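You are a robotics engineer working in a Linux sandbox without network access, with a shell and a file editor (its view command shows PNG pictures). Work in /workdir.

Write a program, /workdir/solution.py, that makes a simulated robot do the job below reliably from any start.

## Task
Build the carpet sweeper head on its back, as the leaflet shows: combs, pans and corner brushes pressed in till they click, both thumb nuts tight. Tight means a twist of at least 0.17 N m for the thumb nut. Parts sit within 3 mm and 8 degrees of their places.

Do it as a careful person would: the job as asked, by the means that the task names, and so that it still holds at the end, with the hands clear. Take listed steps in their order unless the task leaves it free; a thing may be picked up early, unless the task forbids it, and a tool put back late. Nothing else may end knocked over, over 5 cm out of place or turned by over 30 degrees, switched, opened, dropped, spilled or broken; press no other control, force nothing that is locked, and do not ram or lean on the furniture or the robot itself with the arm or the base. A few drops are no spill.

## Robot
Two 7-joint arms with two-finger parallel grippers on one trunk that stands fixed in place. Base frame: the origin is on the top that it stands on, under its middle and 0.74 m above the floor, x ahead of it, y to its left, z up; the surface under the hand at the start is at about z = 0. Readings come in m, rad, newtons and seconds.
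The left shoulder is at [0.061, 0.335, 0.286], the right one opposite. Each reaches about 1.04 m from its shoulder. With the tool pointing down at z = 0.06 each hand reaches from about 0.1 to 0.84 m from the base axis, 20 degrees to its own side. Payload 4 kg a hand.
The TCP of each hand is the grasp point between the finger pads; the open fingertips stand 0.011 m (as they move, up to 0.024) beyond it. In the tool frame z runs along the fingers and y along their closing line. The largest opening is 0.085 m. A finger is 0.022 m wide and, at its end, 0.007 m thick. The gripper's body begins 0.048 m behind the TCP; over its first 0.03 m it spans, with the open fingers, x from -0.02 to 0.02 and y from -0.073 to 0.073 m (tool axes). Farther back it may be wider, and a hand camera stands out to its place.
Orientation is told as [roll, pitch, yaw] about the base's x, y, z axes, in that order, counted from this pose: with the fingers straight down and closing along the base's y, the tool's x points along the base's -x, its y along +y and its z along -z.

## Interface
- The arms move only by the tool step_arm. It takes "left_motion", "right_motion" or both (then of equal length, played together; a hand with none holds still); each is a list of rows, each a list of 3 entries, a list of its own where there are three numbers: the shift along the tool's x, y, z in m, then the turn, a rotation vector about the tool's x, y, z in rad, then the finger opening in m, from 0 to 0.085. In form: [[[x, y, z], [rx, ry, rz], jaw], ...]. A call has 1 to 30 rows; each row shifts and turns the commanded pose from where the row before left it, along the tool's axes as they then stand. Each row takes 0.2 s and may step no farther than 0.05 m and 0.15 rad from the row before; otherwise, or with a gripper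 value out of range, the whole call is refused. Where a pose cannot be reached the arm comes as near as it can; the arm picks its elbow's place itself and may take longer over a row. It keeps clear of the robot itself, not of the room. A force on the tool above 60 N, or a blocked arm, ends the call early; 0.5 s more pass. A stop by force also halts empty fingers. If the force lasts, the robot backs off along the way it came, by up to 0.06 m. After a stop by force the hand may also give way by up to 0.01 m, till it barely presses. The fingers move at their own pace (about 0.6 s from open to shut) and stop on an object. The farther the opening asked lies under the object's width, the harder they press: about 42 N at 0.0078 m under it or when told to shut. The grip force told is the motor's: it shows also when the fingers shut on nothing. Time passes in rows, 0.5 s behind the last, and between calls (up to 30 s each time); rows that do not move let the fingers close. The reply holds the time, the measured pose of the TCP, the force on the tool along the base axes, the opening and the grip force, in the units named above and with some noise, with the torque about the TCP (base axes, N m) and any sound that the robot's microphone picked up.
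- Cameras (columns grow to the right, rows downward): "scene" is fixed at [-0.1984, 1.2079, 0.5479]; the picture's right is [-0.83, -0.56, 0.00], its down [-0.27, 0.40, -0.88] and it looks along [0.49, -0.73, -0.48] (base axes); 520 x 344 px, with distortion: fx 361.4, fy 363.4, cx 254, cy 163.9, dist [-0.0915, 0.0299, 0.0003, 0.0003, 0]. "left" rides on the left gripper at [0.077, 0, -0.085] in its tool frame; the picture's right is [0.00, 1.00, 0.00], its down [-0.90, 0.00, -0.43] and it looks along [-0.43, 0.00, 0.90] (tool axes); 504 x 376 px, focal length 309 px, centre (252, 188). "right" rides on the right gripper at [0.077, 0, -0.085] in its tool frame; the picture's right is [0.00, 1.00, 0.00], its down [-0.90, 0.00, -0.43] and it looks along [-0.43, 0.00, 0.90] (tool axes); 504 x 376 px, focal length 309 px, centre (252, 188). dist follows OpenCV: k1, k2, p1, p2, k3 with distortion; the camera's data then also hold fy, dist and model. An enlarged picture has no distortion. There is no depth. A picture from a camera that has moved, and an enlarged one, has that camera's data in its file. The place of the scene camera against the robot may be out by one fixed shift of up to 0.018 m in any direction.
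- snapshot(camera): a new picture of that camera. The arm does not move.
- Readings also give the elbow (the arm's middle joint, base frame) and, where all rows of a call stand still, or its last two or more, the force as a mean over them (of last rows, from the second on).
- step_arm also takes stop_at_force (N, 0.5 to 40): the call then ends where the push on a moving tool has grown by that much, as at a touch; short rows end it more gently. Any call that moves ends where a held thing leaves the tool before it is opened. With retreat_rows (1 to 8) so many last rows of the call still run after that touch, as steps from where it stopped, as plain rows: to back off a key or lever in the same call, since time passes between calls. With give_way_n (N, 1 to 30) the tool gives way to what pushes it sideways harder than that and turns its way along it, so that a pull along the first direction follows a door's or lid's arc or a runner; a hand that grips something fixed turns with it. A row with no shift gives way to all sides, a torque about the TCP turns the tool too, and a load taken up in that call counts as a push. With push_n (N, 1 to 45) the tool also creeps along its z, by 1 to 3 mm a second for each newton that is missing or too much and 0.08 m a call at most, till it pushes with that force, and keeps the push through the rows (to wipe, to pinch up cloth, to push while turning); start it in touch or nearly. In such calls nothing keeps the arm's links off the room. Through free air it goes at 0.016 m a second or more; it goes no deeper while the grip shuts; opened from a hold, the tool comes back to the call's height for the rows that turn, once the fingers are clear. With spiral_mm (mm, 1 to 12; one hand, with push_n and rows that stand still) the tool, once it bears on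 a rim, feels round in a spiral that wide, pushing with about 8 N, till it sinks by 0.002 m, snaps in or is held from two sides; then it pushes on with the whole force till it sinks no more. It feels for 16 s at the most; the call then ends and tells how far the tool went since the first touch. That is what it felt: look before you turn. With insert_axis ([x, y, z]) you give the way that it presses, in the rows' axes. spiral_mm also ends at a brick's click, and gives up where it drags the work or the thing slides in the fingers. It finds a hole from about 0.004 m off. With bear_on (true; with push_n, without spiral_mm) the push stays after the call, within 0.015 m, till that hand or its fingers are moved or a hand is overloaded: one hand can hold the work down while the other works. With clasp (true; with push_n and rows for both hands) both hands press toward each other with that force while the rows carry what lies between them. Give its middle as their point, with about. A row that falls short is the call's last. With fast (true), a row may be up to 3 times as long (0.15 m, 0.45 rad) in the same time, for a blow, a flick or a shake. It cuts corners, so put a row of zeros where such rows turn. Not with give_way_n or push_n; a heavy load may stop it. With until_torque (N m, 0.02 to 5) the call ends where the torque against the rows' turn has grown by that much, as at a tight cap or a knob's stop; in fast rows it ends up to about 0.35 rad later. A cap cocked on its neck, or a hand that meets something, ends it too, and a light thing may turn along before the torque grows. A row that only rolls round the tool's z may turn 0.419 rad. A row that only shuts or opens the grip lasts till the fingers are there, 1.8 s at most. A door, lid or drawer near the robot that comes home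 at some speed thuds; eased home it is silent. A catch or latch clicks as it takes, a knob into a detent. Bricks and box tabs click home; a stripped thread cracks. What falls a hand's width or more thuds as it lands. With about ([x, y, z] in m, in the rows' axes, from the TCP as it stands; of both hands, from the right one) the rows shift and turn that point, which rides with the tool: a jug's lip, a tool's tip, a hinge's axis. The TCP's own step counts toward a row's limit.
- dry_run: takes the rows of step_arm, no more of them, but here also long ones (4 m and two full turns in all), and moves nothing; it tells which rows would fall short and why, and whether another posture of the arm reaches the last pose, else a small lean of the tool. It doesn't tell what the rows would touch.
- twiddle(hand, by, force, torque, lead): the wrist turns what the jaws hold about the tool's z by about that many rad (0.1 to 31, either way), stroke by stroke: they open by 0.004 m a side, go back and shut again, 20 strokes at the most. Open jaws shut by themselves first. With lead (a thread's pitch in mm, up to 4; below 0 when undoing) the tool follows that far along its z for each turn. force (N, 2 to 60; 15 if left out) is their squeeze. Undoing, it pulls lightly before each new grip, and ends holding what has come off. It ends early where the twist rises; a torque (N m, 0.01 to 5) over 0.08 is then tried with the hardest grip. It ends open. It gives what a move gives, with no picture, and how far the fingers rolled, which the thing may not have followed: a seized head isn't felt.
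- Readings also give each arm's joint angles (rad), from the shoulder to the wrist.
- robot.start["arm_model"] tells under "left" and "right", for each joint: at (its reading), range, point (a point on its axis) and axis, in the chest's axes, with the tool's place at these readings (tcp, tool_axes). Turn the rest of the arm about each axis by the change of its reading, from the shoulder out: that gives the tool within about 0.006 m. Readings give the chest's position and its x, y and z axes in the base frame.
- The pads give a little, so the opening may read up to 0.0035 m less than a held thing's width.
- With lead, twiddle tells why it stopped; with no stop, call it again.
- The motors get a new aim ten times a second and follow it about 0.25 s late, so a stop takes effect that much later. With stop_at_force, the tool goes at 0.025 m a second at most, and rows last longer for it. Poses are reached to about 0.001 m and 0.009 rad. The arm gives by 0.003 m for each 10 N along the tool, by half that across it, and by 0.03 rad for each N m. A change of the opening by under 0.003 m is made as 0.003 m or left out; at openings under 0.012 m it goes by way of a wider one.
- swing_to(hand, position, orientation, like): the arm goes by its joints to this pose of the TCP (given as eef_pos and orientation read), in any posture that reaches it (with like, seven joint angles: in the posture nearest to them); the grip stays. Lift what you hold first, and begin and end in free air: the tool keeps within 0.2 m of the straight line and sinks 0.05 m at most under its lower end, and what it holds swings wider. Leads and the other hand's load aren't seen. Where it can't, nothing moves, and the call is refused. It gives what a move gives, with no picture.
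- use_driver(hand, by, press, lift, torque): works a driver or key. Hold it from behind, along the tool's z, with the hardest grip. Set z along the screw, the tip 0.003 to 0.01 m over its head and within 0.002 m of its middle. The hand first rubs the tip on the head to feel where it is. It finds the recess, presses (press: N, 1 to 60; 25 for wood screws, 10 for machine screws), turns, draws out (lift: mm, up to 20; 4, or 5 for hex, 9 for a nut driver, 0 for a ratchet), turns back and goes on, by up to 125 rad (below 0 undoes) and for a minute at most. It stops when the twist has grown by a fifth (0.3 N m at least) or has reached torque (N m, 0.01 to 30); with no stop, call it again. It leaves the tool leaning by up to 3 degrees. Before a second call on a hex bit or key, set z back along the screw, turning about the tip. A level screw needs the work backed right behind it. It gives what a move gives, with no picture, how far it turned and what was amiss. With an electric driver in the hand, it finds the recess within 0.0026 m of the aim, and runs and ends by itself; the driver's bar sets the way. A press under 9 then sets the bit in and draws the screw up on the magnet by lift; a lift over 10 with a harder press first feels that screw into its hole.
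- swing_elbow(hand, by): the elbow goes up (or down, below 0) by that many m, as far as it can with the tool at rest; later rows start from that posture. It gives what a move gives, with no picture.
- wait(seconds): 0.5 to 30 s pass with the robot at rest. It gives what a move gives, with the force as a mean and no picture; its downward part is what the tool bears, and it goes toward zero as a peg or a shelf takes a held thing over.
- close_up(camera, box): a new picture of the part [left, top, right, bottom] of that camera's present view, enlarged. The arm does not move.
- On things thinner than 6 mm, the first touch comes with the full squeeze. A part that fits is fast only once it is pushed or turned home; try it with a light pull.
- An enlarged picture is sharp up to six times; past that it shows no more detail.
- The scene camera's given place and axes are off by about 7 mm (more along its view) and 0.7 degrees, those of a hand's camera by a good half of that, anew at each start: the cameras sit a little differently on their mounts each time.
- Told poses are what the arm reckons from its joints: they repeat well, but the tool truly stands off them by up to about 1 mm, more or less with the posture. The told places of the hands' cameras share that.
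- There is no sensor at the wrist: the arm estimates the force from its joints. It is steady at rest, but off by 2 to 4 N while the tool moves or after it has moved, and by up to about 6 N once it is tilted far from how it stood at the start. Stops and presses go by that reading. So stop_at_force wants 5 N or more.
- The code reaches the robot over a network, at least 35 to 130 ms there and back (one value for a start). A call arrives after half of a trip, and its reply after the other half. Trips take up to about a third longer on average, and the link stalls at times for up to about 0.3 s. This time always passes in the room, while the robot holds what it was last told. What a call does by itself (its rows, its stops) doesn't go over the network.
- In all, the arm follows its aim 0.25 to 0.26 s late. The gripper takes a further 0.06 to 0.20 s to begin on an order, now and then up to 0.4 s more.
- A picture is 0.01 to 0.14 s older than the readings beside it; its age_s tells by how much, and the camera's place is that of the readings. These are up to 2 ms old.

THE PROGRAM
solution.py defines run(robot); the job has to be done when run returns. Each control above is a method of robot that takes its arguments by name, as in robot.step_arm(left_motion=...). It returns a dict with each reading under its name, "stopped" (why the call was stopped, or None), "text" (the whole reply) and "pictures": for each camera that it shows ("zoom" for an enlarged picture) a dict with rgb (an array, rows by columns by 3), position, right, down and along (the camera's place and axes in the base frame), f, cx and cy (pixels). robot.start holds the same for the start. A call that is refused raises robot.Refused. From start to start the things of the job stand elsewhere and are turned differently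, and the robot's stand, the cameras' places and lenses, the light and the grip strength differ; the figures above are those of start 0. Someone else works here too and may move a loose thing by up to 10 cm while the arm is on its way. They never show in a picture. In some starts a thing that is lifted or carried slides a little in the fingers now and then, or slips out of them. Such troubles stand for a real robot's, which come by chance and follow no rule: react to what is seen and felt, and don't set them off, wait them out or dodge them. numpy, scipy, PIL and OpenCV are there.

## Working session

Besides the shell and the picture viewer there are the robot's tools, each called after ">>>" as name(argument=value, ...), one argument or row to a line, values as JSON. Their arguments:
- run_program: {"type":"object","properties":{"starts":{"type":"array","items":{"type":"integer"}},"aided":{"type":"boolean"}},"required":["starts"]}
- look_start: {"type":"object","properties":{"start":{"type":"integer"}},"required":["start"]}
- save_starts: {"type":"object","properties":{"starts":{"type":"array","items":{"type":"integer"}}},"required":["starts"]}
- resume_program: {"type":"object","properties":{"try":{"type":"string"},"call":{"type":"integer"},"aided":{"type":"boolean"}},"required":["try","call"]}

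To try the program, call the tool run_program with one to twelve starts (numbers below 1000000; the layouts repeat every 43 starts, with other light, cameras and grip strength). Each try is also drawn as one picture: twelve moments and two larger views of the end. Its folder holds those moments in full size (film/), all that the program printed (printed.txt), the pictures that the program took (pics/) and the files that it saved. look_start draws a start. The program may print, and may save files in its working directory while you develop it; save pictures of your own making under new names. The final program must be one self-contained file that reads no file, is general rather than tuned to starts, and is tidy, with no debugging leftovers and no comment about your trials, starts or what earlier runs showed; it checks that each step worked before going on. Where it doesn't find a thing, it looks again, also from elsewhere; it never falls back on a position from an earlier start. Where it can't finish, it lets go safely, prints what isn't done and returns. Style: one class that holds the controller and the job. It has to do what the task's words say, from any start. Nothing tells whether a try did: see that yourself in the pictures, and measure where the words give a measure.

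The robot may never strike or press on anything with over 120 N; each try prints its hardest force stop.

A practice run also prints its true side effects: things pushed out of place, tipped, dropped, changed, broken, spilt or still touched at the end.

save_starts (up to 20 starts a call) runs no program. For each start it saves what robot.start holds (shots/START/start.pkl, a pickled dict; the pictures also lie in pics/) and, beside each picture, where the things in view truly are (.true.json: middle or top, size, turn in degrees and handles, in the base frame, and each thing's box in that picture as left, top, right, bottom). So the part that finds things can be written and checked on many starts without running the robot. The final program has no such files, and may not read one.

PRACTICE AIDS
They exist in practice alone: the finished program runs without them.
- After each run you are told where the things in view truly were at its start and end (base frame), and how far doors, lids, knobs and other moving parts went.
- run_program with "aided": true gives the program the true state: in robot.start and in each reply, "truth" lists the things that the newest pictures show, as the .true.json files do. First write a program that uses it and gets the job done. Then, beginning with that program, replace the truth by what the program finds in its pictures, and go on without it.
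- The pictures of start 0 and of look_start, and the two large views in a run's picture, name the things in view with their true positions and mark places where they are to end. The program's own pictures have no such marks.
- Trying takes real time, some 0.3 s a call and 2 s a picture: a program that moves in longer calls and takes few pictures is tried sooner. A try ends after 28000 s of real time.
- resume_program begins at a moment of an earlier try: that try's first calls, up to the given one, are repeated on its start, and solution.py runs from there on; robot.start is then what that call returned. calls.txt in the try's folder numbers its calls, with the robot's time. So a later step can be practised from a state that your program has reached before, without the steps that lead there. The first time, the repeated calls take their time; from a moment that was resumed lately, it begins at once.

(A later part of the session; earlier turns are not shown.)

```bash
cd /workdir && cat src/5_planning.py
```

```text
# ---------------------------------------------------------------- reach

SHOULDER = {hand: np.array([0.06, 0.33 * SIDE[hand], 0.286]) for hand in HANDS}
UPPER_ARM, FOREARM, WRIST = 0.4208, 0.3143, 0.3095
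NEAREST, FARTHEST = 0.249, 0.727
CARRY_HEIGHT = 0.082
BEARINGS = (1.25, 0.42, -0.42, -1.25)
DETOURS = sorted(product((0, 0.04, 0.1, 0.2, 0.3), (0, 0.05, 0.1, 0.17, 0.25, -0.06), (0, 0.07, -0.07), (0, 0.07, -0.07)),
                 key=lambda detour: np.abs(detour) @ (2, 1, 1, 1))


def excess(value, easy, limit):
    """A cost that is 0 up to the easy value, climbs steeply near the limit and is infinite beyond it."""
    share = np.maximum((value - easy) / (limit - easy), 0)
    return np.where(share > 1, np.inf, share ** 2 + 2 * share ** 16)


def strain(hand, tools):
    """How awkward each of these tool poses is for the arm with its elbow up; infinite out of reach."""
    x, y, z, position = np.moveaxis(tools[..., :3, :], -1, 0)
    wrist = position - WRIST * z - SHOULDER[hand]
    span, out = norm(wrist, axis=-1), norm(wrist[..., :2], axis=-1)
    pitch = np.arctan2(out, wrist[..., 2]) + np.arccos(
        np.clip((span ** 2 + FOREARM ** 2 - UPPER_ARM ** 2) / (2 * span * FOREARM), -1, 1))
    forearm = np.concatenate([wrist[..., :2] * (np.sin(pitch) / out)[..., None], np.cos(pitch)[..., None]], -1)
    bend = np.arccos(np.clip((forearm * z).sum(-1), -1, 1))
    twist = np.arctan2((forearm * y).sum(-1), (forearm * x).sum(-1))
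    return (excess(span, 0.68, FARTHEST) + excess(span, 0.29, NEAREST) + excess(bend, 1.7, 1.98) + excess(bend, 0.5, 0.25)
            + 2 * excess(np.abs(twist), 1.4, 2.85) + excess(np.abs(np.arctan2(wrist[..., 1], wrist[..., 0])), 1.9, 2.5)
            + 2 * excess(np.arccos(np.clip(-z[..., 2], -1, 1)), 0, 1.3))


def to_polar(hand, tool):
    """The wrist's radius, bearing and height about the shoulder, and the tool's lean and twist against that bearing."""
    wrist = apply(tool, (0, 0, -WRIST)) - SHOULDER[hand]
    bearing = np.arctan2(wrist[1], wrist[0])
    turned = spin(z=-bearing) @ tool @ DOWN
    quaternion = Rotation.from_matrix(turned[:3, :3]).as_quat()
    twist = wrap(2 * np.arctan2(quaternion[2], quaternion[3]))
    return np.array([norm(wrist[:2]), bearing, wrist[2], *turn_of(turned @ spin(z=-twist))[:2], twist])


def from_polar(hand, polar):
    radius, bearing, height, lean_x, lean_y, twist = polar
    return (pose(SHOULDER[hand], (0, 0, bearing)) @ pose((radius, 0, height), (lean_x, lean_y, 0)) @ spin(z=twist)
            @ DOWN @ shift(z=WRIST))


def in_span(polar, margin):
    """The polar pose with its radius brought within the arm's span."""
    least, most = (np.sqrt(max(span ** 2 - polar[2] ** 2, 0.04)) for span in (NEAREST + margin, FARTHEST - margin))
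    return np.r_[np.clip(polar[0], least, most), polar[1:]]


def reachable(hand, tool, margin=0.004):
    return from_polar(hand, in_span(to_polar(hand, tool), margin))


def route(hand, start, goal, rise, inward, *asides):
    """Tool poses from start to goal: up and inwards, round the shoulder, then out and down again."""
    a, b = to_polar(hand, start), to_polar(hand, goal)
    corners = [in_span(np.r_[end[0] - inward, end[1] + aside / end[0], max(a[2], b[2]) + rise, end[3:]], 0.012)
               for end, aside in zip((a, b), asides)]
    for here, there in zip([a] + corners, corners + [b]):
        change = there - here
        count = max(norm(change[:3] * (1, max(here[0], there[0]), 1)) / 0.042, norm(change[3:]) / 0.12)
        for t in np.linspace(0, 1, int(count + 0.9) + 1)[1:]:
            yield from_polar(hand, here + t * change)


def in_sight(tool, points):
    """The share of the points that lie in the hand camera's field of view."""
    local = apply(inv(tool @ NOMINAL_MOUNT), points)
    return np.mean((np.abs(local[:, :2]) < local[:, 2:] * (0.78, 0.58)).all(1))


def lookout(hand, bearing, radius=0.43):
    """A high tool pose from which the camera looks straight down on the table, at that bearing counted outwards."""
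    camera = pose((*SHOULDER[hand][:2], 0.53), (0, 0, SIDE[hand] * bearing)) @ shift(x=radius) @ DOWN @ spin(z=PI / 2)
    return reachable(hand, camera @ inv(NOMINAL_MOUNT), 0.02)


def vantages(hand, point, distance, things, earlier):
    """Tool poses in reach, each with its cost, from which the camera has a steep and free view of a point."""
    random, count = np.random.default_rng(len(earlier)), 1500
    cameras = np.tile(np.eye(4), (count, 1, 1))
    cameras[:, :3, :3] = (Rotation.from_rotvec(random.normal(size=(count, 3)) * (0.3, 0.3, 0))
                          * Rotation.from_rotvec(np.outer(random.uniform(-PI, PI, count), (0, 0, 1)))).as_matrix()
    ways, stretch = cameras[:, :3, 2].copy(), random.uniform(1, 1.4, count)
    cameras[:, :3, 3] = point + distance * stretch[:, None] * ways
    tools = cameras @ DOWN @ inv(NOMINAL_MOUNT)
    costs = 0.5 * strain(hand, tools) + excess(np.arccos(ways[:, 2]), 0.1, 0.75) + stretch
    for view in earlier:
        before = view.camera[:3, 3] - point
        costs += 6 * np.maximum(0.65 - norm(ways - before / norm(before), axis=1), 0)
    for thing in things:
        if thing.kind not in SHAPES:
            costs += 5 * crosses(BULKS[thing.kind], apply(inv(thing.frame), cameras[:, :3, 3]), apply(inv(thing.frame), point), 0.015)
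    return [(costs[k], tools[k]) for k in np.argsort(costs)[:60] if costs[k] < np.inf]


# ---------------------------------------------------------------- clearance

LEEWAY = 0.001
MARGINS = {"leaflet": 0.004, "wall": 0.004, "robot": 0.006, "housing": 0.0, "rack": 0.0, "cradle": 0.0}


def clearance(points, things, table=True):
    """The distance from each point to the nearest thing, less that thing's margin, up to 0.05 m."""
    nearest = np.full(len(points), 0.05)
    for thing in things:
        shape, local = BULKS[thing.kind], apply(inv(thing.frame), points)
        close = ((local > shape.low - 0.05) & (local < shape.high + 0.05)).all(1)
        if close.any():
            away = distance(shape, local[close]) - MARGINS.get(thing.kind, 0.0005)
            nearest[close] = np.minimum(nearest[close], away)
    return np.minimum(nearest, points[:, 2]) if table else nearest


def crowding(tool, width, slack, things, leeway=0.0):
    """How cramped the hand is as it comes in along its fingers and grips; infinite where it would touch."""
    cost = 0.0
    for opening, back in ((width, 0), (width + 2 * slack, 0), (width + 2 * slack, 0.03)):
        hand, at = gripper(round(opening / MM)), tool @ shift(z=-back)
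        for points, easy, limit in ((hand.fingers, 0.002, 0.0005), (hand.links, 0.02, 0.003), (hand.body, 0.045, 0.002)):
            cost += excess(clearance(apply(at, points), things).min() + leeway, easy, limit) / 3
            if cost == np.inf:
                return cost
    return cost


# ---------------------------------------------------------------- grasps

ACROSS, LENGTHWISE = np.eye(4), spin(z=PI / 2)


def grips(kind, points, turns, width, depths, leans, slack, cost=0.0):
    """Ways to hold a part: at a point, leaning about the closing line, the fingertips' low corner a depth below it."""
    found, hand = [], gripper(round(width) + 3)
    for point, turn, depth, lean in product(points, turns, depths, [0] + [s * lean for lean in leans for s in BOTH]):
        corner = -np.sign(lean) * 0.011
        tool = (pose(np.multiply(point, MM)) @ turn @ DOWN @ shift(corner * max(0, 1 - abs(lean) / 0.8), 0, depth * MM)
                @ spin(y=lean) @ shift(-corner, 0, -fingertip(width * MM)))
        if distance(BULKS[kind], apply(tool, np.r_[hand.fingers, hand.links])).min() > 0.0005:
            found.append(Record(tool=tool, width=width * MM, slack=slack * MM,
                                cost=cost + 0.01 * norm(point[:2]) + 0.5 * (1 - depth / depths[0])))
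    return found


SIDEWAYS = [spin(x=s * PI / 2) @ spin(z=turn) for s in BOTH for turn in (0, PI)]
LEANS = (0.15, 0.3, 0.45, 0.6, 0.8)
GRIPS = {
    "comb": grips("comb", [(x, 0, 28) for x in (0, -25, 25)], [ACROSS], 3, [14], LEANS, 4)
    + grips("comb", [(x, 0, 2) for x in (83.5, 81)], SIDEWAYS, 4, [4.5, 3], LEANS, 4),
    "pan": grips("pan", [(0, 0, 30)], [LENGTHWISE], 6, [12, 5], LEANS, 4)
    + grips("pan", [(0, 0, 20)], [ACROSS], 37, [8], LEANS, 4, cost=0.5),
    "wheel": grips("wheel", [(0, 0, 16)], [LENGTHWISE], 12.5, [8, 4.5, 2], [], 3),
    "roller": grips("roller", [(0, 0, 0)], [ACROSS], 17.2, [4], LEANS, 2)
    + grips("roller", [(s * 40, 0, 0) for s in BOTH], [ACROSS], 41, [6], LEANS, 3, cost=1),
    "guard": grips("guard", [(0, y, 4) for y in (0, -48, 48)], [LENGTHWISE], 29, [2.6], LEANS, 3),
    "nut": grips("nut", [(0, 0, 5.5)], [ACROSS], 24, [3.1], LEANS, 3),
    "housing": grips("housing", [(x, s * 96.4, 42) for x in (0, -50, 50) for s in BOTH], [ACROSS], 3.2, [10, 4], LEANS, 4)
    + grips("housing", [(135, s * 80, 38) for s in BOTH], [ACROSS, spin(z=PI)], 29.7, [8], LEANS, 3, cost=2),
    "brush": grips("brush", [(0, 0, 6)], [ACROSS], 27.8, [3.5], LEANS, 3),
}
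HALF_TURNS = np.array([np.eye(4), spin(z=PI)])
ROLLS = np.array([turn @ spin(x=roll) for turn in HALF_TURNS for roll in PI / 18 * np.arange(36)])
TURNS = np.array([spin(z=turn) for turn in PI / 12 * np.arange(24)])
SYMMETRIES = {"comb": HALF_TURNS, "pan": HALF_TURNS, "guard": HALF_TURNS, "wheel": ROLLS, "roller": ROLLS,
              "nut": TURNS, "brush": TURNS, "housing": HALF_TURNS}
SEATING = dict(GRIPS, nut=GRIPS["nut"][:1])


def holds(hand, kind, frame, grip):
    """The equivalent poses of a part at that place, with the strain of holding it so there and above it."""
    frames = frame @ SYMMETRIES[kind]
    tools = frames @ grip.tool
    return frames, strain(hand, tools) + strain(hand, shift(z=0.05) @ tools)


def repeats(tools, shunned):
    """For each tool pose, how many of those at which something went wrong it is like."""
    return sum((np.abs(tools - failed)[:, :3] < (0.2, 0.2, 0.2, 0.02)).all((1, 2)) for failed in shunned)


def best_hold(hand, kind, frame, grip, things, shunned=(), leeway=0.0):
    """The cheapest clear way to hold a part at that place: its cost and the part's equivalent pose."""
    frames, costs = holds(hand, kind, frame, grip)
    costs += 1.5 * repeats(frames @ grip.tool, shunned)
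    best = np.inf, None
    for k in np.argsort(costs):
        if costs[k] >= best[0]:
            break
        cost = costs[k] + crowding(frames[k] @ grip.tool, grip.width, grip.slack, things, leeway)
        best = (cost, frames[k]) if cost < best[0] else best
    return best


def best_grip(kind, places, things, shunned=(), hands=HANDS, ways=None):
    """The cheapest hand and grip that suit a part at all of these places; without any, the cost is infinite."""
    options = [(grip.cost + sum(holds(hand, kind, place, grip)[1].min() for place in places), hand, grip)
               for hand in hands for grip in ways or GRIPS[kind]]
    best = Record(cost=np.inf)
    for least, hand, grip in sorted(options, key=lambda option: option[0]):
        if least >= best.cost:
            break
        found = [best_hold(hand, kind, place, grip, things, shunned) for place in places]
        cost = grip.cost + sum(cost for cost, _ in found)
        if cost < best.cost:
            best = Record(cost=cost, hand=hand, grip=grip, frames=[frame for _, frame in found])
    return best


def screwing_arc(hand, place, grip, things):
    """The pose in which to set a nut on its stud, and how far the hand can turn it from there with a stroke to spare."""
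    frames, costs = holds(hand, "nut", place, grip)
    costs += [crowding(frame @ grip.tool, grip.width, grip.slack, things, LEEWAY) for frame in frames]
    cost, first, steps = min((costs[first - np.arange(steps + 5)].max() - 0.3 * steps, first, steps)
                             for first in range(len(frames)) for steps in range(1, 15))
    return (frames[first], steps * PI / 12) if cost < np.inf and abs(grip.tool[2, 2]) > 0.995 else (None, 0)


def find_room(housing, home, seats, things, shunned):
    """If a seat is hardly in reach, a grip on the housing and the pose near home that mends it best; else None."""
    def cost_at(frame):
        move = frame @ inv(housing.frame)
        around = [Record(kind=thing.kind, frame=move @ thing.frame) if thing is housing or thing.base is housing else thing
                  for thing in things + [housing]]
        return max(best_grip(seat.kind, [frame @ seat.place], around, ways=SEATING[seat.kind]).cost for seat in seats)

    present = cost_at(housing.frame)
    if present < 6:
        return None
    outline, others = SKINS["housing"][::20], [thing for thing in things if thing.base is not housing]
    room = min(0.004, clearance(apply(housing.frame, outline), others, table=False).min() - 0.001)
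    options = []
    for way, angle, turn in product((0.013, 0.026, 0.04, 0.06, 0.08), PI / 6 * np.arange(12), (0, -0.3, 0.3)):
        frame, toll = shift(way * np.cos(angle), way * np.sin(angle)) @ home @ spin(z=turn), 60 * way + 6 * abs(turn)
        if clearance(apply(frame, outline), others, table=False).min() > room:
            options.append((toll + cost_at(frame), toll, frame))
    for cost, toll, frame in sorted(options, key=lambda option: option[0]):
        if cost - toll < present - 3:
            plan = drag_plan(housing, frame, things, shunned)
            if plan:
                return plan
    return None


def drag_plan(housing, frame, things, shunned):
    """A grip by which the housing can be dragged to that pose, or None."""
    move = frame @ inv(housing.frame)
    riders = [Record(kind=thing.kind, frame=move @ thing.frame) for thing in things if thing.base is housing]
    around = riders + [thing for thing in things if thing.base is not housing]
    ways = [(hand, grip, turn) for hand in HANDS for grip in GRIPS["housing"] for turn in HALF_TURNS]
    best = None
    for hand, grip, turn in ways:
        here, there = (place @ turn @ grip.tool for place in (housing.frame, frame))
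        cost = grip.cost + 1.5 * repeats(here[None], shunned) + sum(strain(hand, tool) for tool in (here, there, shift(z=0.05) @ here))
        if cost < (best.cost if best else np.inf):
            cost += crowding(here, grip.width, grip.slack, things) + crowding(there, grip.width, grip.slack, around)
            if cost < (best.cost if best else np.inf):
                best = Record(cost=cost, hand=hand, grip=grip, frames=[housing.frame @ turn], goal=frame)
    return best


def find_meeting(giver, given, kind, grip, things, shunned):
    """Tool poses in the air at which both hands hold a part, the giver by its present grip; or None."""
    taker, best = OTHER[giver], None
    frames = np.tile(np.eye(4), (12000, 1, 1))
    frames[:, :3, :3] = Rotation.random(len(frames), 0).as_matrix()
    frames[:, :3, 3] = np.random.default_rng(0).uniform((0.24, -0.08, 0.17), (0.42, 0.08, 0.24), (len(frames), 3))
    giving = frames @ given.tool
    mine, theirs = (np.vstack([hand.fingers, hand.links, hand.body])
                    for hand in (gripper(round(way.width / MM) + 10) for way in (given, grip)))
    mine = cKDTree(apply(given.tool, mine))
    for symmetry in SYMMETRIES[kind]:
        if mine.query(apply(symmetry @ grip.tool, theirs))[0].min() < (0.012 if kind == "wheel" else 0.02):
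            continue
        taking = frames @ symmetry @ grip.tool
        apart = SIDE[giver] * ((giving - taking) @ (0, 0, -WRIST, 1))[:, 1]
        costs = (strain(giver, giving) + strain(taker, taking) + excess(apart, 0.42, 0.25) + 3 * repeats(taking, shunned)
                 + strain(giver, giving @ shift(z=-0.1)) + strain(taker, taking @ shift(z=-0.11)))
        for k in np.argsort(costs)[:5]:
            cost = costs[k] + crowding(giving[k], given.width, 0.04, things) + crowding(taking[k], grip.width, 0.04, things)
            if cost < (best.cost if best else np.inf):
                best = Record(cost=cost, giver=giving[k], taker=taking[k])
    return best


def find_relay(hand, kind, grip, seat, things, views):
    """A bare spot amid the kit where the hand can stand its part upright, and from where some hand can seat it."""
    random = np.random.default_rng(len(things))
    kit = np.array([thing.frame[:2, 3] for thing in things if thing.kind in SHAPES])
    trials = np.c_[random.choice(kit, 2500) + random.uniform(-0.2, 0.2, (2500, 2)), random.uniform(0, PI, 2500)]
    trials = trials[(trials[:, 0] > 0.08) & (trials[:, 0] < 0.62) & (np.abs(trials[:, 1] - seat[1, 3]) < 0.5)]
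    body = apply(resting(kind), SKINS[kind][::1 + len(SKINS[kind]) // 30])
    room = clearance(placed(trials, body).reshape(-1, 3), things, table=False).reshape(len(trials), -1).min(1)
    trials, room = trials[room > 0.012], room[room > 0.012]
    if not len(trials):
        return None
    ground = placed(trials, np.r_[body * (1, 1, 0), probes(kind, 0)[1]])
    bare = np.max([coverage([view], "bare", ground) for view in views], axis=0)
    frames = np.array([pose((x, y, 0), (0, 0, yaw)) @ resting(kind) for x, y, yaw in trials])[:, None]
    takers = [taker for taker in HANDS if best_grip(kind, [seat], things, (), [taker], SEATING[kind]).cost < np.inf]
    costs = (excess(room, 0.045, 0.012) + excess(bare, 1, 0.9) + norm(trials[:, :2] - seat[:2, 3], axis=1)
             + holds(hand, kind, frames, grip)[1].min(1)
             + np.min([holds(taker, kind, frames, GRIPS[kind][0])[1].min(1) for taker in takers] + [room + np.inf], 0))
    for k in np.argsort(costs)[:15]:
        cost, frame = best_hold(hand, kind, frames[k, 0], grip, things)
        if cost + costs[k] < np.inf and best_grip(kind, [frame, seat], things, (), takers, SEATING[kind]).cost < np.inf:
            return frame
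    return None


# ---------------------------------------------------------------- the job

def seats(kind, xs, ys, z):
    return [Record(kind=kind, place=shift(x * MM, y * MM, z * MM)) for x in xs for y in ys]


LEAFLET = (seats("comb", [0], [-47, 47], 4), seats("pan", [0], [-75.7, 75.7], 4),
           seats("wheel", [-100.2, 100.2], [-52, 52], 40), seats("roller", [0], [-22.5, 22.5], 40),
           seats("guard", [-100.2, 100.2], [0], 44), seats("nut", [-100.2, 100.2], [0], 52),
           seats("brush", [-135, 135], [-80, 80], 44))
STOCK = {"cradle": 1, "pan": 2, "comb": 2, "rack": 1, "guard": 2, "nut": 2, "brush": 4}
BASES = ("housing", "rack", "cradle")
LAID_IN = ("wheel", "roller", "guard")
ENTRIES = {"comb": (0.044, 0.009), "pan": (0.044, 0.009), "wheel": (0.030, 0.010), "roller": (0.026, 0.010),
           "guard": (0.022,), "nut": (0.012,), "brush": (0.014,)}
PROBES = np.array([(0, 0), (0, 0), (1.7, 0), (-1.7, 0), (0, 1.4), (0, -1.4)]) * MM
PUSHES = (10, 16, 22, 28, 34, 40, 44, 47)
TIGHT, PITCH_MM, WRIST_ROOM = 0.23, 1.0, 1.9
OPEN, NARROWEST = 0.085, 0.013
GIVE = np.array([0.00015, 0.00015, 0.0004])
ON_BASE = (0.0015, 0.001, 0.001, 0.002, 0.01, 0.01)
STAYED = (0.0007, 0.0007, 0.0003, 0.002, 0.002, 0.005)
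GRIPPED = (0.0008, 0.0003, 0.0002, 0.003, 0.004, 0.004)
SLID = (0.0002, 0.0002, 0.003, 0.002, 0.02, 0.002)
ASKEW = (0.004, 0.0003, 0.005, 0.004, 0.15, 0.004)
PASSED = (0.003, 0.002, 0.003, 0.01, 0.04, 0.01)
```

```bash
cd /workdir && sed -n 1,335p src/6_builder.py
```

```text
class Trouble(Exception):
    """A step went wrong and may be tried again."""


class Refusal(Trouble):
    """The robot refused a call."""


class SweeperBuilder:
    """Drives both arms, keeps track of the things on the table, and does the job."""

    def __init__(self, robot):
        self.robot, self.state, self.sounds = robot, robot.start, ""
        self.jaw = dict.fromkeys(HANDS, OPEN)
        self.mount = dict.fromkeys(HANDS, NOMINAL_MOUNT)
        self.held = dict.fromkeys(HANDS)
        self.things, self.overview, self.shunned = [new_thing("robot", np.eye(4))], [], []
        self.housing = self.home = None

    # ------------------------------------------------------------ moving

    def ask(self, control, **arguments):
        try:
            reply = getattr(self.robot, control)(**arguments)
        except self.robot.Refused as refusal:
            raise Refusal(f"{control} was refused: {refusal}") from None
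        self.sounds += str(reply.get("heard", ""))
        return reply

    def call(self, control, **arguments):
        """Use a control that gives readings, and notice a part that has left the fingers. Gives why it stopped."""
        self.state = self.ask(control, **arguments)
        for hand, part in self.held.items():
            if part and self.jaw[hand] == 0 and self.opening(hand) < 0.4 * part.width:
                self.give_up_hold(hand, self.tool(hand) @ part.tool_part)
                self.lose(part, f"slipped out of the {hand} hand")
        return self.state["stopped"]

    def tool(self, hand):
        turn = Rotation.from_euler("xyz", self.state[f"{hand}_orientation"]).as_rotvec()
        return pose(self.state[f"{hand}_eef_pos"], turn) @ READING_ZERO

    def opening(self, hand):
        return self.state[f"{hand}_opening"]

    def force(self, hand):
        return np.array(self.state.get(f"{hand}_mean force", self.state[f"{hand}_ft_force"]))

    def rows(self, hand, poses, pace=1.0):
        """Rows that lead the tool from where it stands through these poses."""
        rows, last = [], self.tool(hand)
        for goal in poses:
            step = inv(last) @ goal
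            way, turn = step[:3, 3], turn_of(step)
            count = int(max(norm(way) / 0.049, norm(turn) / 0.147) / pace) + 1
            rows += [[(way @ pose(turn=turn * k / count)[:3, :3] / count).tolist(), (turn / count).tolist(), self.jaw[hand]]
                     for k in range(count)]
            last = goal
        return rows

    def move(self, hand, *poses, pace=1.0, rest=0, **options):
        """Go through the poses in straight lines, then rest some rows. Gives the reason if the move was stopped."""
        rows = self.rows(hand, poses, pace) + [[[0, 0, 0], [0, 0, 0], self.jaw[hand]]] * rest
        for k in range(0, len(rows), 30):
            if self.call("step_arm", **{f"{hand}_motion": rows[k:k + 30]}, **options):
                return self.state["stopped"]
        return None

    def go(self, hand, *poses, **options):
        """A move through free air."""
        if self.move(hand, *poses, **options):
            raise Trouble(f"the {hand} hand was stopped on its way")

    def settle(self, hand, goal, within=0.0005):
        """Correct the small rest of a move until the tool reads as standing at the goal."""
        for gain in (1, 0.7, 0.7, 0.5, 0.5, 0.5):
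            miss = inv(self.tool(hand)) @ goal
            if max(norm(miss[:2, 3]), abs(miss[2, 3]) / 3, 0.08 * norm(turn_of(miss))) < within:
                return
            self.go(hand, self.tool(hand) @ pose(gain * miss[:3, 3], gain * turn_of(miss)), pace=0.3, rest=1)
        if norm((inv(goal) @ self.tool(hand))[:3, 3]) > 0.003:
            raise Trouble(f"the {hand} hand fell short")

    def feel(self, hand, goal, pace=0.1):
        """Move gently towards the goal. Tells whether the hand met something."""
        return self.move(hand, goal, pace=pace, stop_at_force=8) is not None

    def bear(self, hand, push, unloaded):
        """Shift the arm's aim so that it bears straight down with that force; unloaded is its reading in the air."""
        self.move(hand, pose((self.force(hand) - unloaded - (0, 0, push)) * GIVE) @ self.tool(hand), rest=3)

    def touch_down(self, hand, depth):
        """Lower the held part until it bears lightly, by that depth at most. Gives the force read before."""
        self.move(hand, rest=3)
        unloaded = self.force(hand)
        if self.feel(hand, shift(z=-depth) @ self.tool(hand), pace=0.04):
            self.bear(hand, 3, unloaded)
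        return unloaded

    def set_jaw(self, hand, opening):
        self.jaw[hand] = float(min(opening, OPEN))
        self.move(hand, rest=2)

    def back_off(self, hand, way=0.045, pace=0.25):
        """Draw the hand back along its fingers."""
        self.go(hand, reachable(hand, self.tool(hand) @ shift(z=-way), 0), pace=pace, rest=1)

    def swept(self, hand):
        """Points on the hand and on what it holds, in the tool's frame."""
        part = self.held[hand]
        shape = gripper(round((part.width if part else self.jaw[hand]) / MM))
        return np.vstack([shape.fingers[::7], shape.links[::3], shape.body]
                         + ([apply(part.tool_part, SKINS[part.kind][::5])] if part else []))

    def aloft(self, hand, tool):
        """That tool pose, raised until the hand and its load are at carrying height."""
        return reachable(hand, shift(z=max(0, CARRY_HEIGHT - apply(tool, self.swept(hand))[:, 2].min())) @ tool)

    def room(self, hand, tool):
        """How far the hand and its load would be from the nearest thing."""
        return clearance(apply(tool, self.swept(hand)), self.placed()).min()

    def clear_paths(self, hand, goal):
        """Ways to the goal, at carrying height or over it, that clear the things; the shortest first."""
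        start = self.aloft(hand, self.tool(hand))
        needed = min(0.015, self.room(hand, start) - 0.002, self.room(hand, goal) - 0.002)
        for detour in DETOURS:
            path = [start] + [self.aloft(hand, tool) for tool in route(hand, start, goal, *detour)][:-1]
            if all(self.room(hand, tool) > needed for tool in path[::3] + path[1::3] + path[2::3]):
                yield path + [goal]

    def travel(self, hand, goal):
        """Go to a pose through free air. If the arm has wound itself up, unfold it first."""
        if not self.held[hand]:
            self.jaw[hand] = OPEN
        for wound in (False, True):
            if wound:
                self.unfold(hand)
            for path in islice(self.clear_paths(hand, goal), 6):
                if self.in_reach(hand, path):
                    return self.go(hand, *path, rest=1)
        raise Trouble(f"the {hand} hand has no clear way")

    def in_reach(self, hand, path):
        some = path[:-1:1 + len(path) // 20] + path[-1:]
        return "fall short" not in self.ask("dry_run", **{f"{hand}_motion": self.rows(hand, some, pace=20)})["text"]

    def parked(self, hand):
        return gap(self.tool(hand), lookout(hand, BEARINGS[0])) < 0.03

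    def park(self, hand):
        """Take a hand out of the other's way, high on its own side."""
        if not self.parked(hand):
            self.travel(hand, lookout(hand, BEARINGS[0]))

    def unfold(self, hand):
        """Raise a hand and swing its arm from any posture to a lookout on its own side, elbow up."""
        self.move(hand, shift(-0.03, 0, max(0, 0.38 - self.tool(hand)[2, 3])) @ self.tool(hand))
        here = SIDE[hand] * to_polar(hand, self.tool(hand))[1]
        for bearing in sorted(BEARINGS, key=lambda bearing: abs(bearing - here - 0.8) if self.housing else -bearing):
            goal = lookout(hand, bearing)
            orientation = Rotation.from_matrix((goal @ inv(READING_ZERO))[:3, :3]).as_euler("xyz")
            with suppress(Refusal):
                return self.call("swing_to", hand=hand, position=goal[:3, 3].tolist(), orientation=orientation.tolist(),
                                 like=[-SIDE[hand] * bearing, 0.1, 0, 1.6, 0, 1.0, 0])
        raise Trouble(f"the {hand} arm can't be unfolded")

    def withdraw(self):
        """After trouble, draw the empty hands back from whatever they touch, and lift a held part clear."""
        for hand in sorted(HANDS, key=lambda hand: self.held[hand] is not None):
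            if self.held[hand]:
                self.go(hand, self.aloft(hand, self.tool(hand)), pace=0.25)
            elif not self.parked(hand):
                if self.jaw[hand] == 0:
                    self.set_jaw(hand, max(NARROWEST, self.opening(hand) + 0.006))
                self.move(hand, reachable(hand, self.tool(hand) @ shift(z=-0.045), 0), pace=0.25, stop_at_force=20)

    # ------------------------------------------------------------ what is where

    def add(self, thing):
        self.things.append(thing)
        return thing

    def placed(self, but=None):
        """The things whose places are known."""
        return [thing for thing in self.things if thing is not but and not (thing.lost or thing.base and thing.base.lost)]

    def loose(self, kind):
        return [thing for thing in self.things if thing.kind == kind and not thing.seat]

    def vacant(self, seats):
        return [seat for seat in seats if not any(thing.seat is seat for thing in self.things)]

    def relocate(self, thing, frame):
        """Note a thing's new place; what it bears goes along."""
        for rider in self.things:
            if rider.base is thing:
                rider.frame = frame @ inv(thing.frame) @ rider.frame
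        thing.frame = frame

    def lose(self, thing, how="is not in its place"):
        thing.lost, thing.base, thing.seat = True, None, None
        thing.mistaken.append(thing.frame)
        raise Trouble(f"the {thing.kind} {how}")

    # ------------------------------------------------------------ seeing

    def look(self, hand):
        picture = self.ask("snapshot", camera=hand)["pictures"][hand]
        return make_view(picture, self.tool(hand), self.mount[hand], self.opening(hand))

    def look_from(self, hand, tool):
        self.park(OTHER[hand])
        self.travel(hand, tool)
        return self.look(hand)

    def look_at(self, point, distance, earlier=()):
        """A picture of a point from about that distance, and from another side than these views."""
        options = [(cost + 0.5 * self.parked(hand), hand, tool) for hand in HANDS
                   for cost, tool in vantages(hand, point, distance, self.placed(), earlier)]
        for _, hand, tool in sorted(options, key=lambda option: option[0]):
            if self.room(hand, tool) > 0.03:
                return self.look_from(hand, tool)
        raise Trouble("there is no place to look from")

    def blockers(self, view, thing):
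        """What may hide a thing in a picture."""
        found = [view.hand] + bulks(other for other in self.placed(thing) if gap(other.frame, thing.frame) < 0.25)
        for hand, part in self.held.items():
            if part and part is not thing:
                found.append((BULKS[part.kind], self.tool(hand) @ part.tool_part))
            if not self.parked(hand) and gap(self.tool(hand), view.tool) > 0:
                found.append((gripper(round(self.opening(hand) / MM)).shape, self.tool(hand)))
        return found

    def calibrate(self, hand, views):
        """Find how the camera sits on the hand from where the open fingers show in its pictures."""
        fingers = Record(**vars(views[0]))
        fingers.image, fingers.camera = np.mean([view.image for view in views], axis=0), NOMINAL_MOUNT
        error, _ = align(OPEN_PADS, np.eye(4), fingers, [0.004] * 3 + [0.007] * 3, about=NOMINAL_MOUNT, blockers=[])
        self.mount[hand] = inv(error) @ NOMINAL_MOUNT
        for view in views:
            view.camera = view.tool @ self.mount[hand]

    def survey(self):
        """Look over the whole table and find the kit. What isn't seen counts as lost, to be searched for."""
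        self.things, self.overview = self.things[:1], []
        for hand in sorted(HANDS, key=lambda hand: -SIDE[hand] * self.tool(hand)[1, 3]):
            self.unfold(hand)
            self.park(hand)
        for hand in HANDS:
            views = [self.look_from(hand, lookout(hand, bearing)) for bearing in BEARINGS]
            self.calibrate(hand, views)
            self.overview += views
        self.housing, = self.take_stock("housing", 1, shift(x=0.4), 1.2)
        if self.housing.lost:
            self.find_again(self.housing)
        self.home = self.housing.frame
        leaflet = self.add(new_thing("leaflet", find_leaflet(self.overview, self.home)))
        self.add(new_thing("wall", shift(x=leaflet.frame[0, 3])))
        for kind, count in STOCK.items():
            for thing in self.take_stock(kind, count, self.home, 0.5 if count == 1 else 0.75):
                for part, frame in contents(kind, thing.frame):
                    self.add(new_thing(part, frame, base=thing))

    def take_stock(self, kind, count, near, within):
        found = sightings(kind, self.overview, TILTS[kind] if kind == "comb" else [0], self.placed(), near, within)
        if kind == "rack":
            found.sort(key=lambda rack: -rack.quality - min(
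                likeness(*wheel, self.overview) for wheel in contents(kind, rack.frame)))
        things = [new_thing(kind, sighting.frame) for sighting in found[:count]]
        things += [new_thing(kind, near, lost=True) for _ in range(count - len(things))]
        return [self.add(thing) for thing in things]

    def find_again(self, thing):
        """Search for a lost thing: first round its last place, then all over the table, asking less and less."""
        point, candidates = thing.frame[:3, 3], []
        hands = sorted(HANDS, key=lambda hand: abs(norm(point[:2] - SHOULDER[hand][:2]) - 0.42))
        vantages = [(hand, eye_over(hand, point, 0.43)) for hand in hands]
        vantages += [(hand, lookout(hand, bearing, radius)) for radius in (0.43, 0.66) for hand in hands for bearing in BEARINGS]
        for count, (hand, tool) in enumerate(vantages):
            if clearance(apply(tool, self.swept(hand)), self.placed()).min() < 0.02:
                continue
            view = self.look_from(hand, tool)
            for sighting in sightings(thing.kind, [view], TILTS.get(thing.kind, [0]), self.placed(), thing.frame, 1.0):
                sighting.quality -= 0.2 * (gap(sighting.frame, thing.frame) + any(
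                    gap(sighting.frame, frame) < 0.01 for frame in thing.mistaken))
                candidates.append(sighting)
            best = max(candidates, key=lambda sighting: sighting.quality, default=None)
            if best and best.quality > 0.5 - 0.02 * count:
                thing.lost = False
                return self.relocate(thing, min(best.frame @ HALF_TURNS, key=lambda at: norm(turn_of(inv(at) @ thing.frame)))
                                     if thing.kind in BASES else best.frame)
        raise Trouble(f"the {thing.kind} was not found")

    def track(self, view, thing):
        """Measure anew a thing that rests on the table, or on a base that has just been measured."""
        blockers = self.blockers(view, thing)
        if thing.base:
            frame, quality = fit_edges(thing.kind, thing.frame, view, ON_BASE, blockers, thing.frame)
        else:
            rest = levelled(thing.kind, thing.frame)
            frame, quality = measure(thing.kind, rest, view, 1, blockers)
            wider, better = measure(thing.kind, rest, view, 4, blockers)
            if better > quality + 0.05:
                frame, quality = wider, better
        if quality < (0.3 if thing.kind == "brush" else 0.5):
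            self.lose(thing)
        self.relocate(thing, frame)
        thing.mistaken = []

    def check_hold(self, hand, view):
        """See by its tracing whether the held part has slid in the fingers, and note where it now lies."""
        part = self.held[hand]
        expected, about = view.tool @ part.tool_part, plumb(view.tool)
        frame, share = align(part.tracing, expected, view, SLID, about)
        if share < 0.7:
            askew, better = align(part.tracing, expected, view, ASKEW, about)
            if better > share + 0.08:
                frame, share = askew, better
        if share < 0.35:
            part.regrip = True
            raise Trouble(f"the {part.kind} is not seen as it was gripped")
        part.tool_part = inv(view.tool) @ frame

    # ------------------------------------------------------------ handling parts

    def plan(self, part, seat):
        """How to take a part: so that it can go straight to its seat, or else in the easiest way."""
        kind, others, place = part.kind, self.placed(part), self.housing.frame @ seat.place
        plans = [best_grip(kind, [part.frame, place], others, self.shunned, ways=SEATING[kind])]
        for hand in HANDS if plans[0].cost > 8 else ():
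            plans.append(best_grip(kind, [part.frame], others, self.shunned, [hand]))
            plans[-1].cost += 8 + min(5, best_grip(kind, [place], others, self.shunned, [OTHER[hand]], SEATING[kind]).cost)
        return min(plans, key=lambda plan: plan.cost)
```

```bash
cd /workdir && sed -n 335,700p src/6_builder.py
```

```text
        return min(plans, key=lambda plan: plan.cost)

    def fetch(self, seats):
        """Pick up the part that is easiest to bring to one of these seats."""
        parts = self.loose(seats[0].kind)
        plans = [[self.plan(part, seat) for seat in seats] for part in parts]
        costs = np.array([[min(plan.cost, 99) for plan in row] for row in plans])
        i, j = min(zip(*linear_sum_assignment(costs)), key=lambda pair: costs[pair])
        if plans[i][j].cost == np.inf:
            self.lose(parts[i], "is out of reach")
        hand, parts[i].goal = plans[i][j].hand, seats[j]
        self.take(parts[i], plans[i][j])
        self.go(hand, shift(z=0.03) @ self.tool(hand), pace=0.2)

    def take(self, part, plan):
        """Come in on a resting part, looking at it twice on the way, and grip it."""
        hand, grip = plan.hand, plan.grip
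        part_tool = inv(part.frame) @ plan.frames[0] @ grip.tool

        def locate(view):
            for thing in filter(None, (part.base, part)):
                self.track(view, thing)
            return part.frame @ part_tool

        self.shunned.append(part.frame @ part_tool)
        tool = locate(self.look_from(hand, reachable(hand, part.frame @ part_tool @ shift(z=-0.115))))
        if (crowding(tool, grip.width, grip.slack, self.placed(part), LEEWAY) == np.inf
                or not self.in_reach(hand, [tool @ shift(z=-0.04), tool])):
            raise Trouble(f"the {part.kind} can't be gripped that way")
        self.stand_off(hand, grip, tool)
        self.grip(hand, part, grip, locate(self.look(hand)))
        self.shunned.pop()

    def stand_off(self, hand, grip, tool):
        self.jaw[hand] = max(NARROWEST, grip.width + 2 * grip.slack)
        self.go(hand, tool @ shift(z=-0.04), pace=0.6, rest=2)

    def grip(self, hand, part, grip, tool):
        """Move in from the stand-off, shut the fingers on the part and measure how it lies between them."""
        self.settle(hand, tool @ shift(z=-0.04), 0.0008)
        if self.feel(hand, tool):
            raise Trouble(f"the fingers met something at the {part.kind}")
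        self.settle(hand, tool)
        self.set_jaw(hand, 0)
        if abs(self.opening(hand) - grip.width) > min(0.004, 0.6 * grip.width):
            raise Trouble(f"the fingers did not shut on the {part.kind}")
        view = self.look(hand)
        miss = inv(view.tool) @ tool
        expected = view.tool @ pose(miss[:3, 3] * (1, 0, 1), turn_of(miss) * (0, 1, 0)) @ inv(tool) @ part.frame
        blockers = self.blockers(view, part)
        frame, share = fit_edges(part.kind, expected, view, GRIPPED, blockers, plumb(view.tool))
        if share < 0.25:
            raise Trouble(f"the {part.kind} is not seen between the fingers")
        self.things, self.held[hand] = [thing for thing in self.things if thing is not part], part
        part.tool_part, part.width, part.slack = inv(view.tool) @ frame, grip.width, grip.slack
        part.tracing, part.regrip, part.base = trace(BULKS[part.kind], frame, view, blockers), False, None

    def present_grip(self, hand):
        part = self.held[hand]
        return Record(tool=inv(part.tool_part), width=part.width, slack=part.slack)

    def give_up_hold(self, hand, frame):
        part, self.held[hand] = self.held[hand], None
        self.relocate(self.add(part), frame)

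    def let_go(self, hand, frame):
        """Open the fingers a little and draw them back from the part, which rests at that pose."""
        part = self.held[hand]
        self.give_up_hold(hand, frame)
        self.set_jaw(hand, max(NARROWEST, part.width + 2 * part.slack))
        self.back_off(hand)

    def deliver(self, hand):
        """Take the held part to its seat or, if this grip can't, a stage nearer."""
        part, grip, things = self.held[hand], self.present_grip(hand), self.placed()
        place = self.housing.frame @ part.goal.place
        self.park(OTHER[hand])
        if not part.regrip:
            if part.kind == "nut":
                frame, sweep = screwing_arc(hand, place, grip, things)
            else:
                frame, sweep = best_hold(hand, part.kind, place, grip, things, self.shunned, LEEWAY)[1], 0
            if frame is not None:
                return self.insert(hand, frame, sweep)
        spot = None if part.kind == "wheel" else find_relay(hand, part.kind, grip, place, things, self.overview)
        return self.hand_over(hand, place) if spot is None else self.set_down(hand, spot)

    def set_down(self, hand, frame):
        goal = frame @ inv(self.held[hand].tool_part)
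        self.travel(hand, self.aloft(hand, goal))
        if not self.feel(hand, shift(z=0.01) @ goal):
            self.settle(hand, shift(z=0.01) @ goal, 0.001)
            self.touch_down(hand, 0.014)
        self.let_go(hand, frame)

    def hand_over(self, giver, place):
        """Pass the held part to the other hand in the air, for a grip that can seat it or stand it upright."""
        taker, part, given = OTHER[giver], self.held[giver], self.present_grip(giver)
        ranked = sorted(GRIPS[part.kind], key=lambda grip: grip.cost + min(
            best_hold(taker, part.kind, place, grip, self.placed())[0], 23 + 3 * grip.tool[2, 2]))
        for grip in ranked[:12]:
            meeting = find_meeting(giver, given, part.kind, grip, self.placed(), self.shunned)
            if meeting:
                break
        else:
            raise Trouble(f"the {part.kind} can't be passed to the other hand")
        self.shunned.append(meeting.taker)
        self.travel(giver, meeting.giver)
        self.travel(taker, meeting.taker @ shift(z=-0.11))
        view = self.look(taker)
        part.frame = self.tool(giver) @ part.tool_part
        part.frame, share = fit_edges(part.kind, part.frame, view, PASSED, self.blockers(view, part), self.tool(giver))
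        if share < 0.45:
            raise Trouble(f"the {taker} hand does not see the {part.kind}")
        tool = part.frame @ given.tool @ inv(meeting.giver) @ meeting.taker
        self.stand_off(taker, grip, tool)
        self.grip(taker, part, grip, tool)
        self.held[giver] = None
        self.shunned.pop()
        self.set_jaw(giver, max(NARROWEST, given.width + 2 * given.slack))
        self.back_off(giver)
        self.back_off(giver, 0.06, pace=1)

    def drag(self, plan):
        """Slide the housing over the table, and look where it has come to stand."""
        hand, housing = plan.hand, self.housing
        self.take(housing, plan)
        try:
            self.go(hand, plan.goal @ inv(upright(housing.frame)) @ self.tool(hand), pace=0.05, rest=2, stop_at_force=25)
        finally:
            if self.held[hand]:
                self.let_go(hand, upright(self.tool(hand) @ housing.tool_part))
        self.track(self.look_at(housing.frame[:3, 3], 0.4), housing)

    def make_room(self, seats):
        """Drag the housing a little if that brings these seats within better reach. Tells whether it did."""
        plan = find_room(self.housing, self.home, seats, self.placed(self.housing), self.shunned)
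        if plan:
            self.drag(plan)
        return plan is not None

    def bring_home(self):
        """Drag the housing back if the work has taken it far from where it stood."""
        if self.housing.lost:
            self.find_again(self.housing)
        for _ in range(3):
            miss = inv(self.home) @ self.housing.frame
            if norm(miss[:2, 3]) < 0.035 and norm(turn_of(miss)) < 0.35:
                return
            plans = (drag_plan(self.housing, self.home @ pose(rest * miss[:3, 3], rest * turn_of(miss)),
                               self.placed(self.housing), self.shunned) for rest in (0, 0.3, 0.6))
            plan = next(filter(None, plans), None)
            if plan:
                self.drag(plan)
        raise Trouble("the housing is not back in its place")

    # ------------------------------------------------------------ seating parts

    def overlook(self, hand, tool):
        """A free pose a little over that one from which the camera sees the most of the housing."""
        points = apply(self.housing.frame, SHAPES["housing"].points[::8])
        poses = [shift(x, y, z) @ tool for x, y, z in product((0, -0.04, 0.04), (0, -0.04, 0.04), (0.07, 0.04))]
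        poses.sort(key=lambda over: gap(over, tool) + 0.01 * strain(hand, over) - in_sight(over, points))
        return next((over for over in poses if strain(hand, over) < np.inf and self.room(hand, over) > 0.012), tool)

    def take_aim(self, hand, entry):
        """Find the housing from above, come down to the entry pose, and measure part and housing in one picture."""
        self.travel(hand, self.overlook(hand, self.aloft(hand, entry())))
        view = self.look(hand)
        self.check_hold(hand, view)
        self.track(view, self.housing)
        self.go(hand, self.aloft(hand, entry()), entry(), pace=0.4, rest=1)
        self.settle(hand, entry(), 0.001)
        view = self.look(hand)
        self.check_hold(hand, view)
        frame, share = fit_edges("housing", self.housing.frame, view, STAYED, self.blockers(view, self.housing))
        if share < 0.35:
            raise Trouble("the housing is not where it just was")
        self.relocate(self.housing, frame)

    def insert(self, hand, frame, sweep):
        """Put the held part into its seat, where it is to have that pose. If it catches, try a little to each side."""
        part, place = self.held[hand], inv(self.housing.frame) @ frame
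        entry = ENTRIES[part.kind][0]

        def goal(height=0.0):
            return self.housing.frame @ shift(z=height) @ place @ inv(part.tool_part)

        self.shunned.append(goal())
        self.sounds = ""
        for probe in PROBES:
            self.take_aim(hand, lambda: goal(entry))
            if not self.in_reach(hand, [goal()]):
                raise Trouble(f"the {hand} hand does not reach the seat of the {part.kind}")
            if self.lower(hand, pose(plumb(goal())[:3, :2] @ probe) @ goal(), sweep):
                break
        else:
            part.regrip = True
            raise Trouble(f"the {part.kind} does not go into its seat")
        self.shunned.pop()
        if part.kind == "nut":
            self.tighten(hand)
        part.base, part.seat = self.housing, part.goal
        self.let_go(hand, self.housing.frame @ part.seat.place)
        if part.kind in LAID_IN:
            self.confirm(hand, part)

    def lower(self, hand, seated, sweep):
        """Lower the held part towards the tool pose at which it is seated. Tells whether it went in."""
        kind = self.held[hand].kind

        def height():
            return self.tool(hand)[2, 3] - seated[2, 3]

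        for k, stage in enumerate(ENTRIES[kind]):
            if k and self.feel(hand, shift(z=stage) @ seated):
                return False
            self.settle(hand, shift(z=stage) @ seated)
        unloaded = self.touch_down(hand, height() + 0.005)
        if kind in LAID_IN:
            return abs(height()) < 0.0023
        if kind == "nut":
            return 0 < height() < 0.0105 and self.start_thread(hand, sweep, seated[2, 3] + 0.0072)
        return (height() < 0.0065 and self.press(hand, unloaded)) or self.clicked()

    def clicked(self):
        return "snap" in self.sounds or "click" in self.sounds

    def press(self, hand, unloaded):
        """Press harder and harder until the part clicks home. Tells whether it did."""
        for push in PUSHES:
            clicked = self.clicked()
            self.bear(hand, push, unloaded)
            if clicked:
                break
        self.bear(hand, 2, unloaded)
        return self.clicked()

    def start_thread(self, hand, sweep, highest):
        """Turn the nut under a light push without letting go. If it stays too high, turn it back and say so."""
        tool_part = self.held[hand].tool_part
        sweep = min(sweep, self.state[f"{hand}_joint angles"][6] + WRIST_ROOM)
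        arc = [self.tool(hand) @ tool_part @ spin(z=-angle) @ inv(tool_part) for angle in np.arange(0, max(sweep, 0.3), 0.14)]
        self.go(hand, *arc[1:], rest=2, push_n=4)
        if self.tool(hand)[2, 3] < highest:
            return True
        self.go(hand, *arc[::-1], rest=1)
        return False

    def tighten(self, hand):
        """Run the nut down until it bears the torque."""
        nut = self.held[hand]
        self.jaw[hand] = nut.width + 2 * nut.slack
        for _ in range(5):
            self.call("twiddle", hand=hand, by=31, force=15, torque=TIGHT, lead=PITCH_MM)
            if "torque asked" in self.state["text"]:
                return
            if "nothing" in self.state["text"]:
                break
        self.let_go(hand, self.housing.frame @ nut.goal.place)
        self.lose(nut, "did not come tight")

    def confirm(self, hand, part):
        """Look whether a part that was only laid in lies in its seat."""
        self.jaw[hand] = OPEN
        self.back_off(hand, 0.06, pace=1)
        view = self.look(hand)
        self.track(view, self.housing)
        frame, share = fit_edges(part.kind, part.frame, view, ON_BASE, self.blockers(view, part), part.frame)
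        miss = inv(part.frame) @ frame
        if share < 0.3 or norm(miss[:3, 3]) > 0.003 or norm(turn_of(miss)) > 0.12:
            self.lose(part, "does not lie in its seat")

    # ------------------------------------------------------------ the job

    def fill_a_seat(self, step):
        """Work on until one more seat of this step is filled."""
        seats = self.vacant(step)
        for _ in range(12):
            if len(self.vacant(step)) < max(len(seats), 1) or not seats:
                return
            needed = [self.housing] + [part.base or part for part in self.loose(seats[0].kind)]
            lost = [thing for thing in needed if thing.lost]
            holding = [hand for hand in HANDS if self.held[hand]]
            if lost:
                self.find_again(lost[0])
            elif holding:
                self.deliver(holding[0])
            elif not self.make_room(seats):
                self.fetch(seats)
        raise Trouble(f"the {seats[0].kind} gets no nearer to its seat")

    def put_down(self, hand):
        """Put down what a hand may still hold."""
        if self.held[hand]:
            self.feel(hand, shift(z=-self.tool(hand)[2, 3]) @ self.tool(hand))
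            self.let_go(hand, self.tool(hand) @ self.held[hand].tool_part)

    def persist(self, tries, action, *arguments):
        """Do something, and after each trouble withdraw and begin again. Tells whether it got done."""
        for count in range(tries):
            try:
                if count:
                    self.withdraw()
                action(*arguments)
                return True
            except Trouble as trouble:
                print(f"Trouble: {trouble}.")
        return False

    def run(self):
        going = self.persist(3, self.survey)
        for step in LEAFLET:
            while going and self.vacant(step):
                going = self.persist(7, self.fill_a_seat, step)
        for hand in HANDS:
            self.persist(5, self.put_down, hand)
        if self.home is not None:
            self.persist(3, self.bring_home)
        for hand in HANDS:
            self.persist(5, self.park, hand)
        undone = [f"{len(self.vacant(step))} x {step[0].kind}" for step in LEAFLET if self.vacant(step)]
        print(f"Not done: {', '.join(undone)}." if undone else "The sweeper head is built.")


def run(robot):
    SweeperBuilder(robot).run()
```

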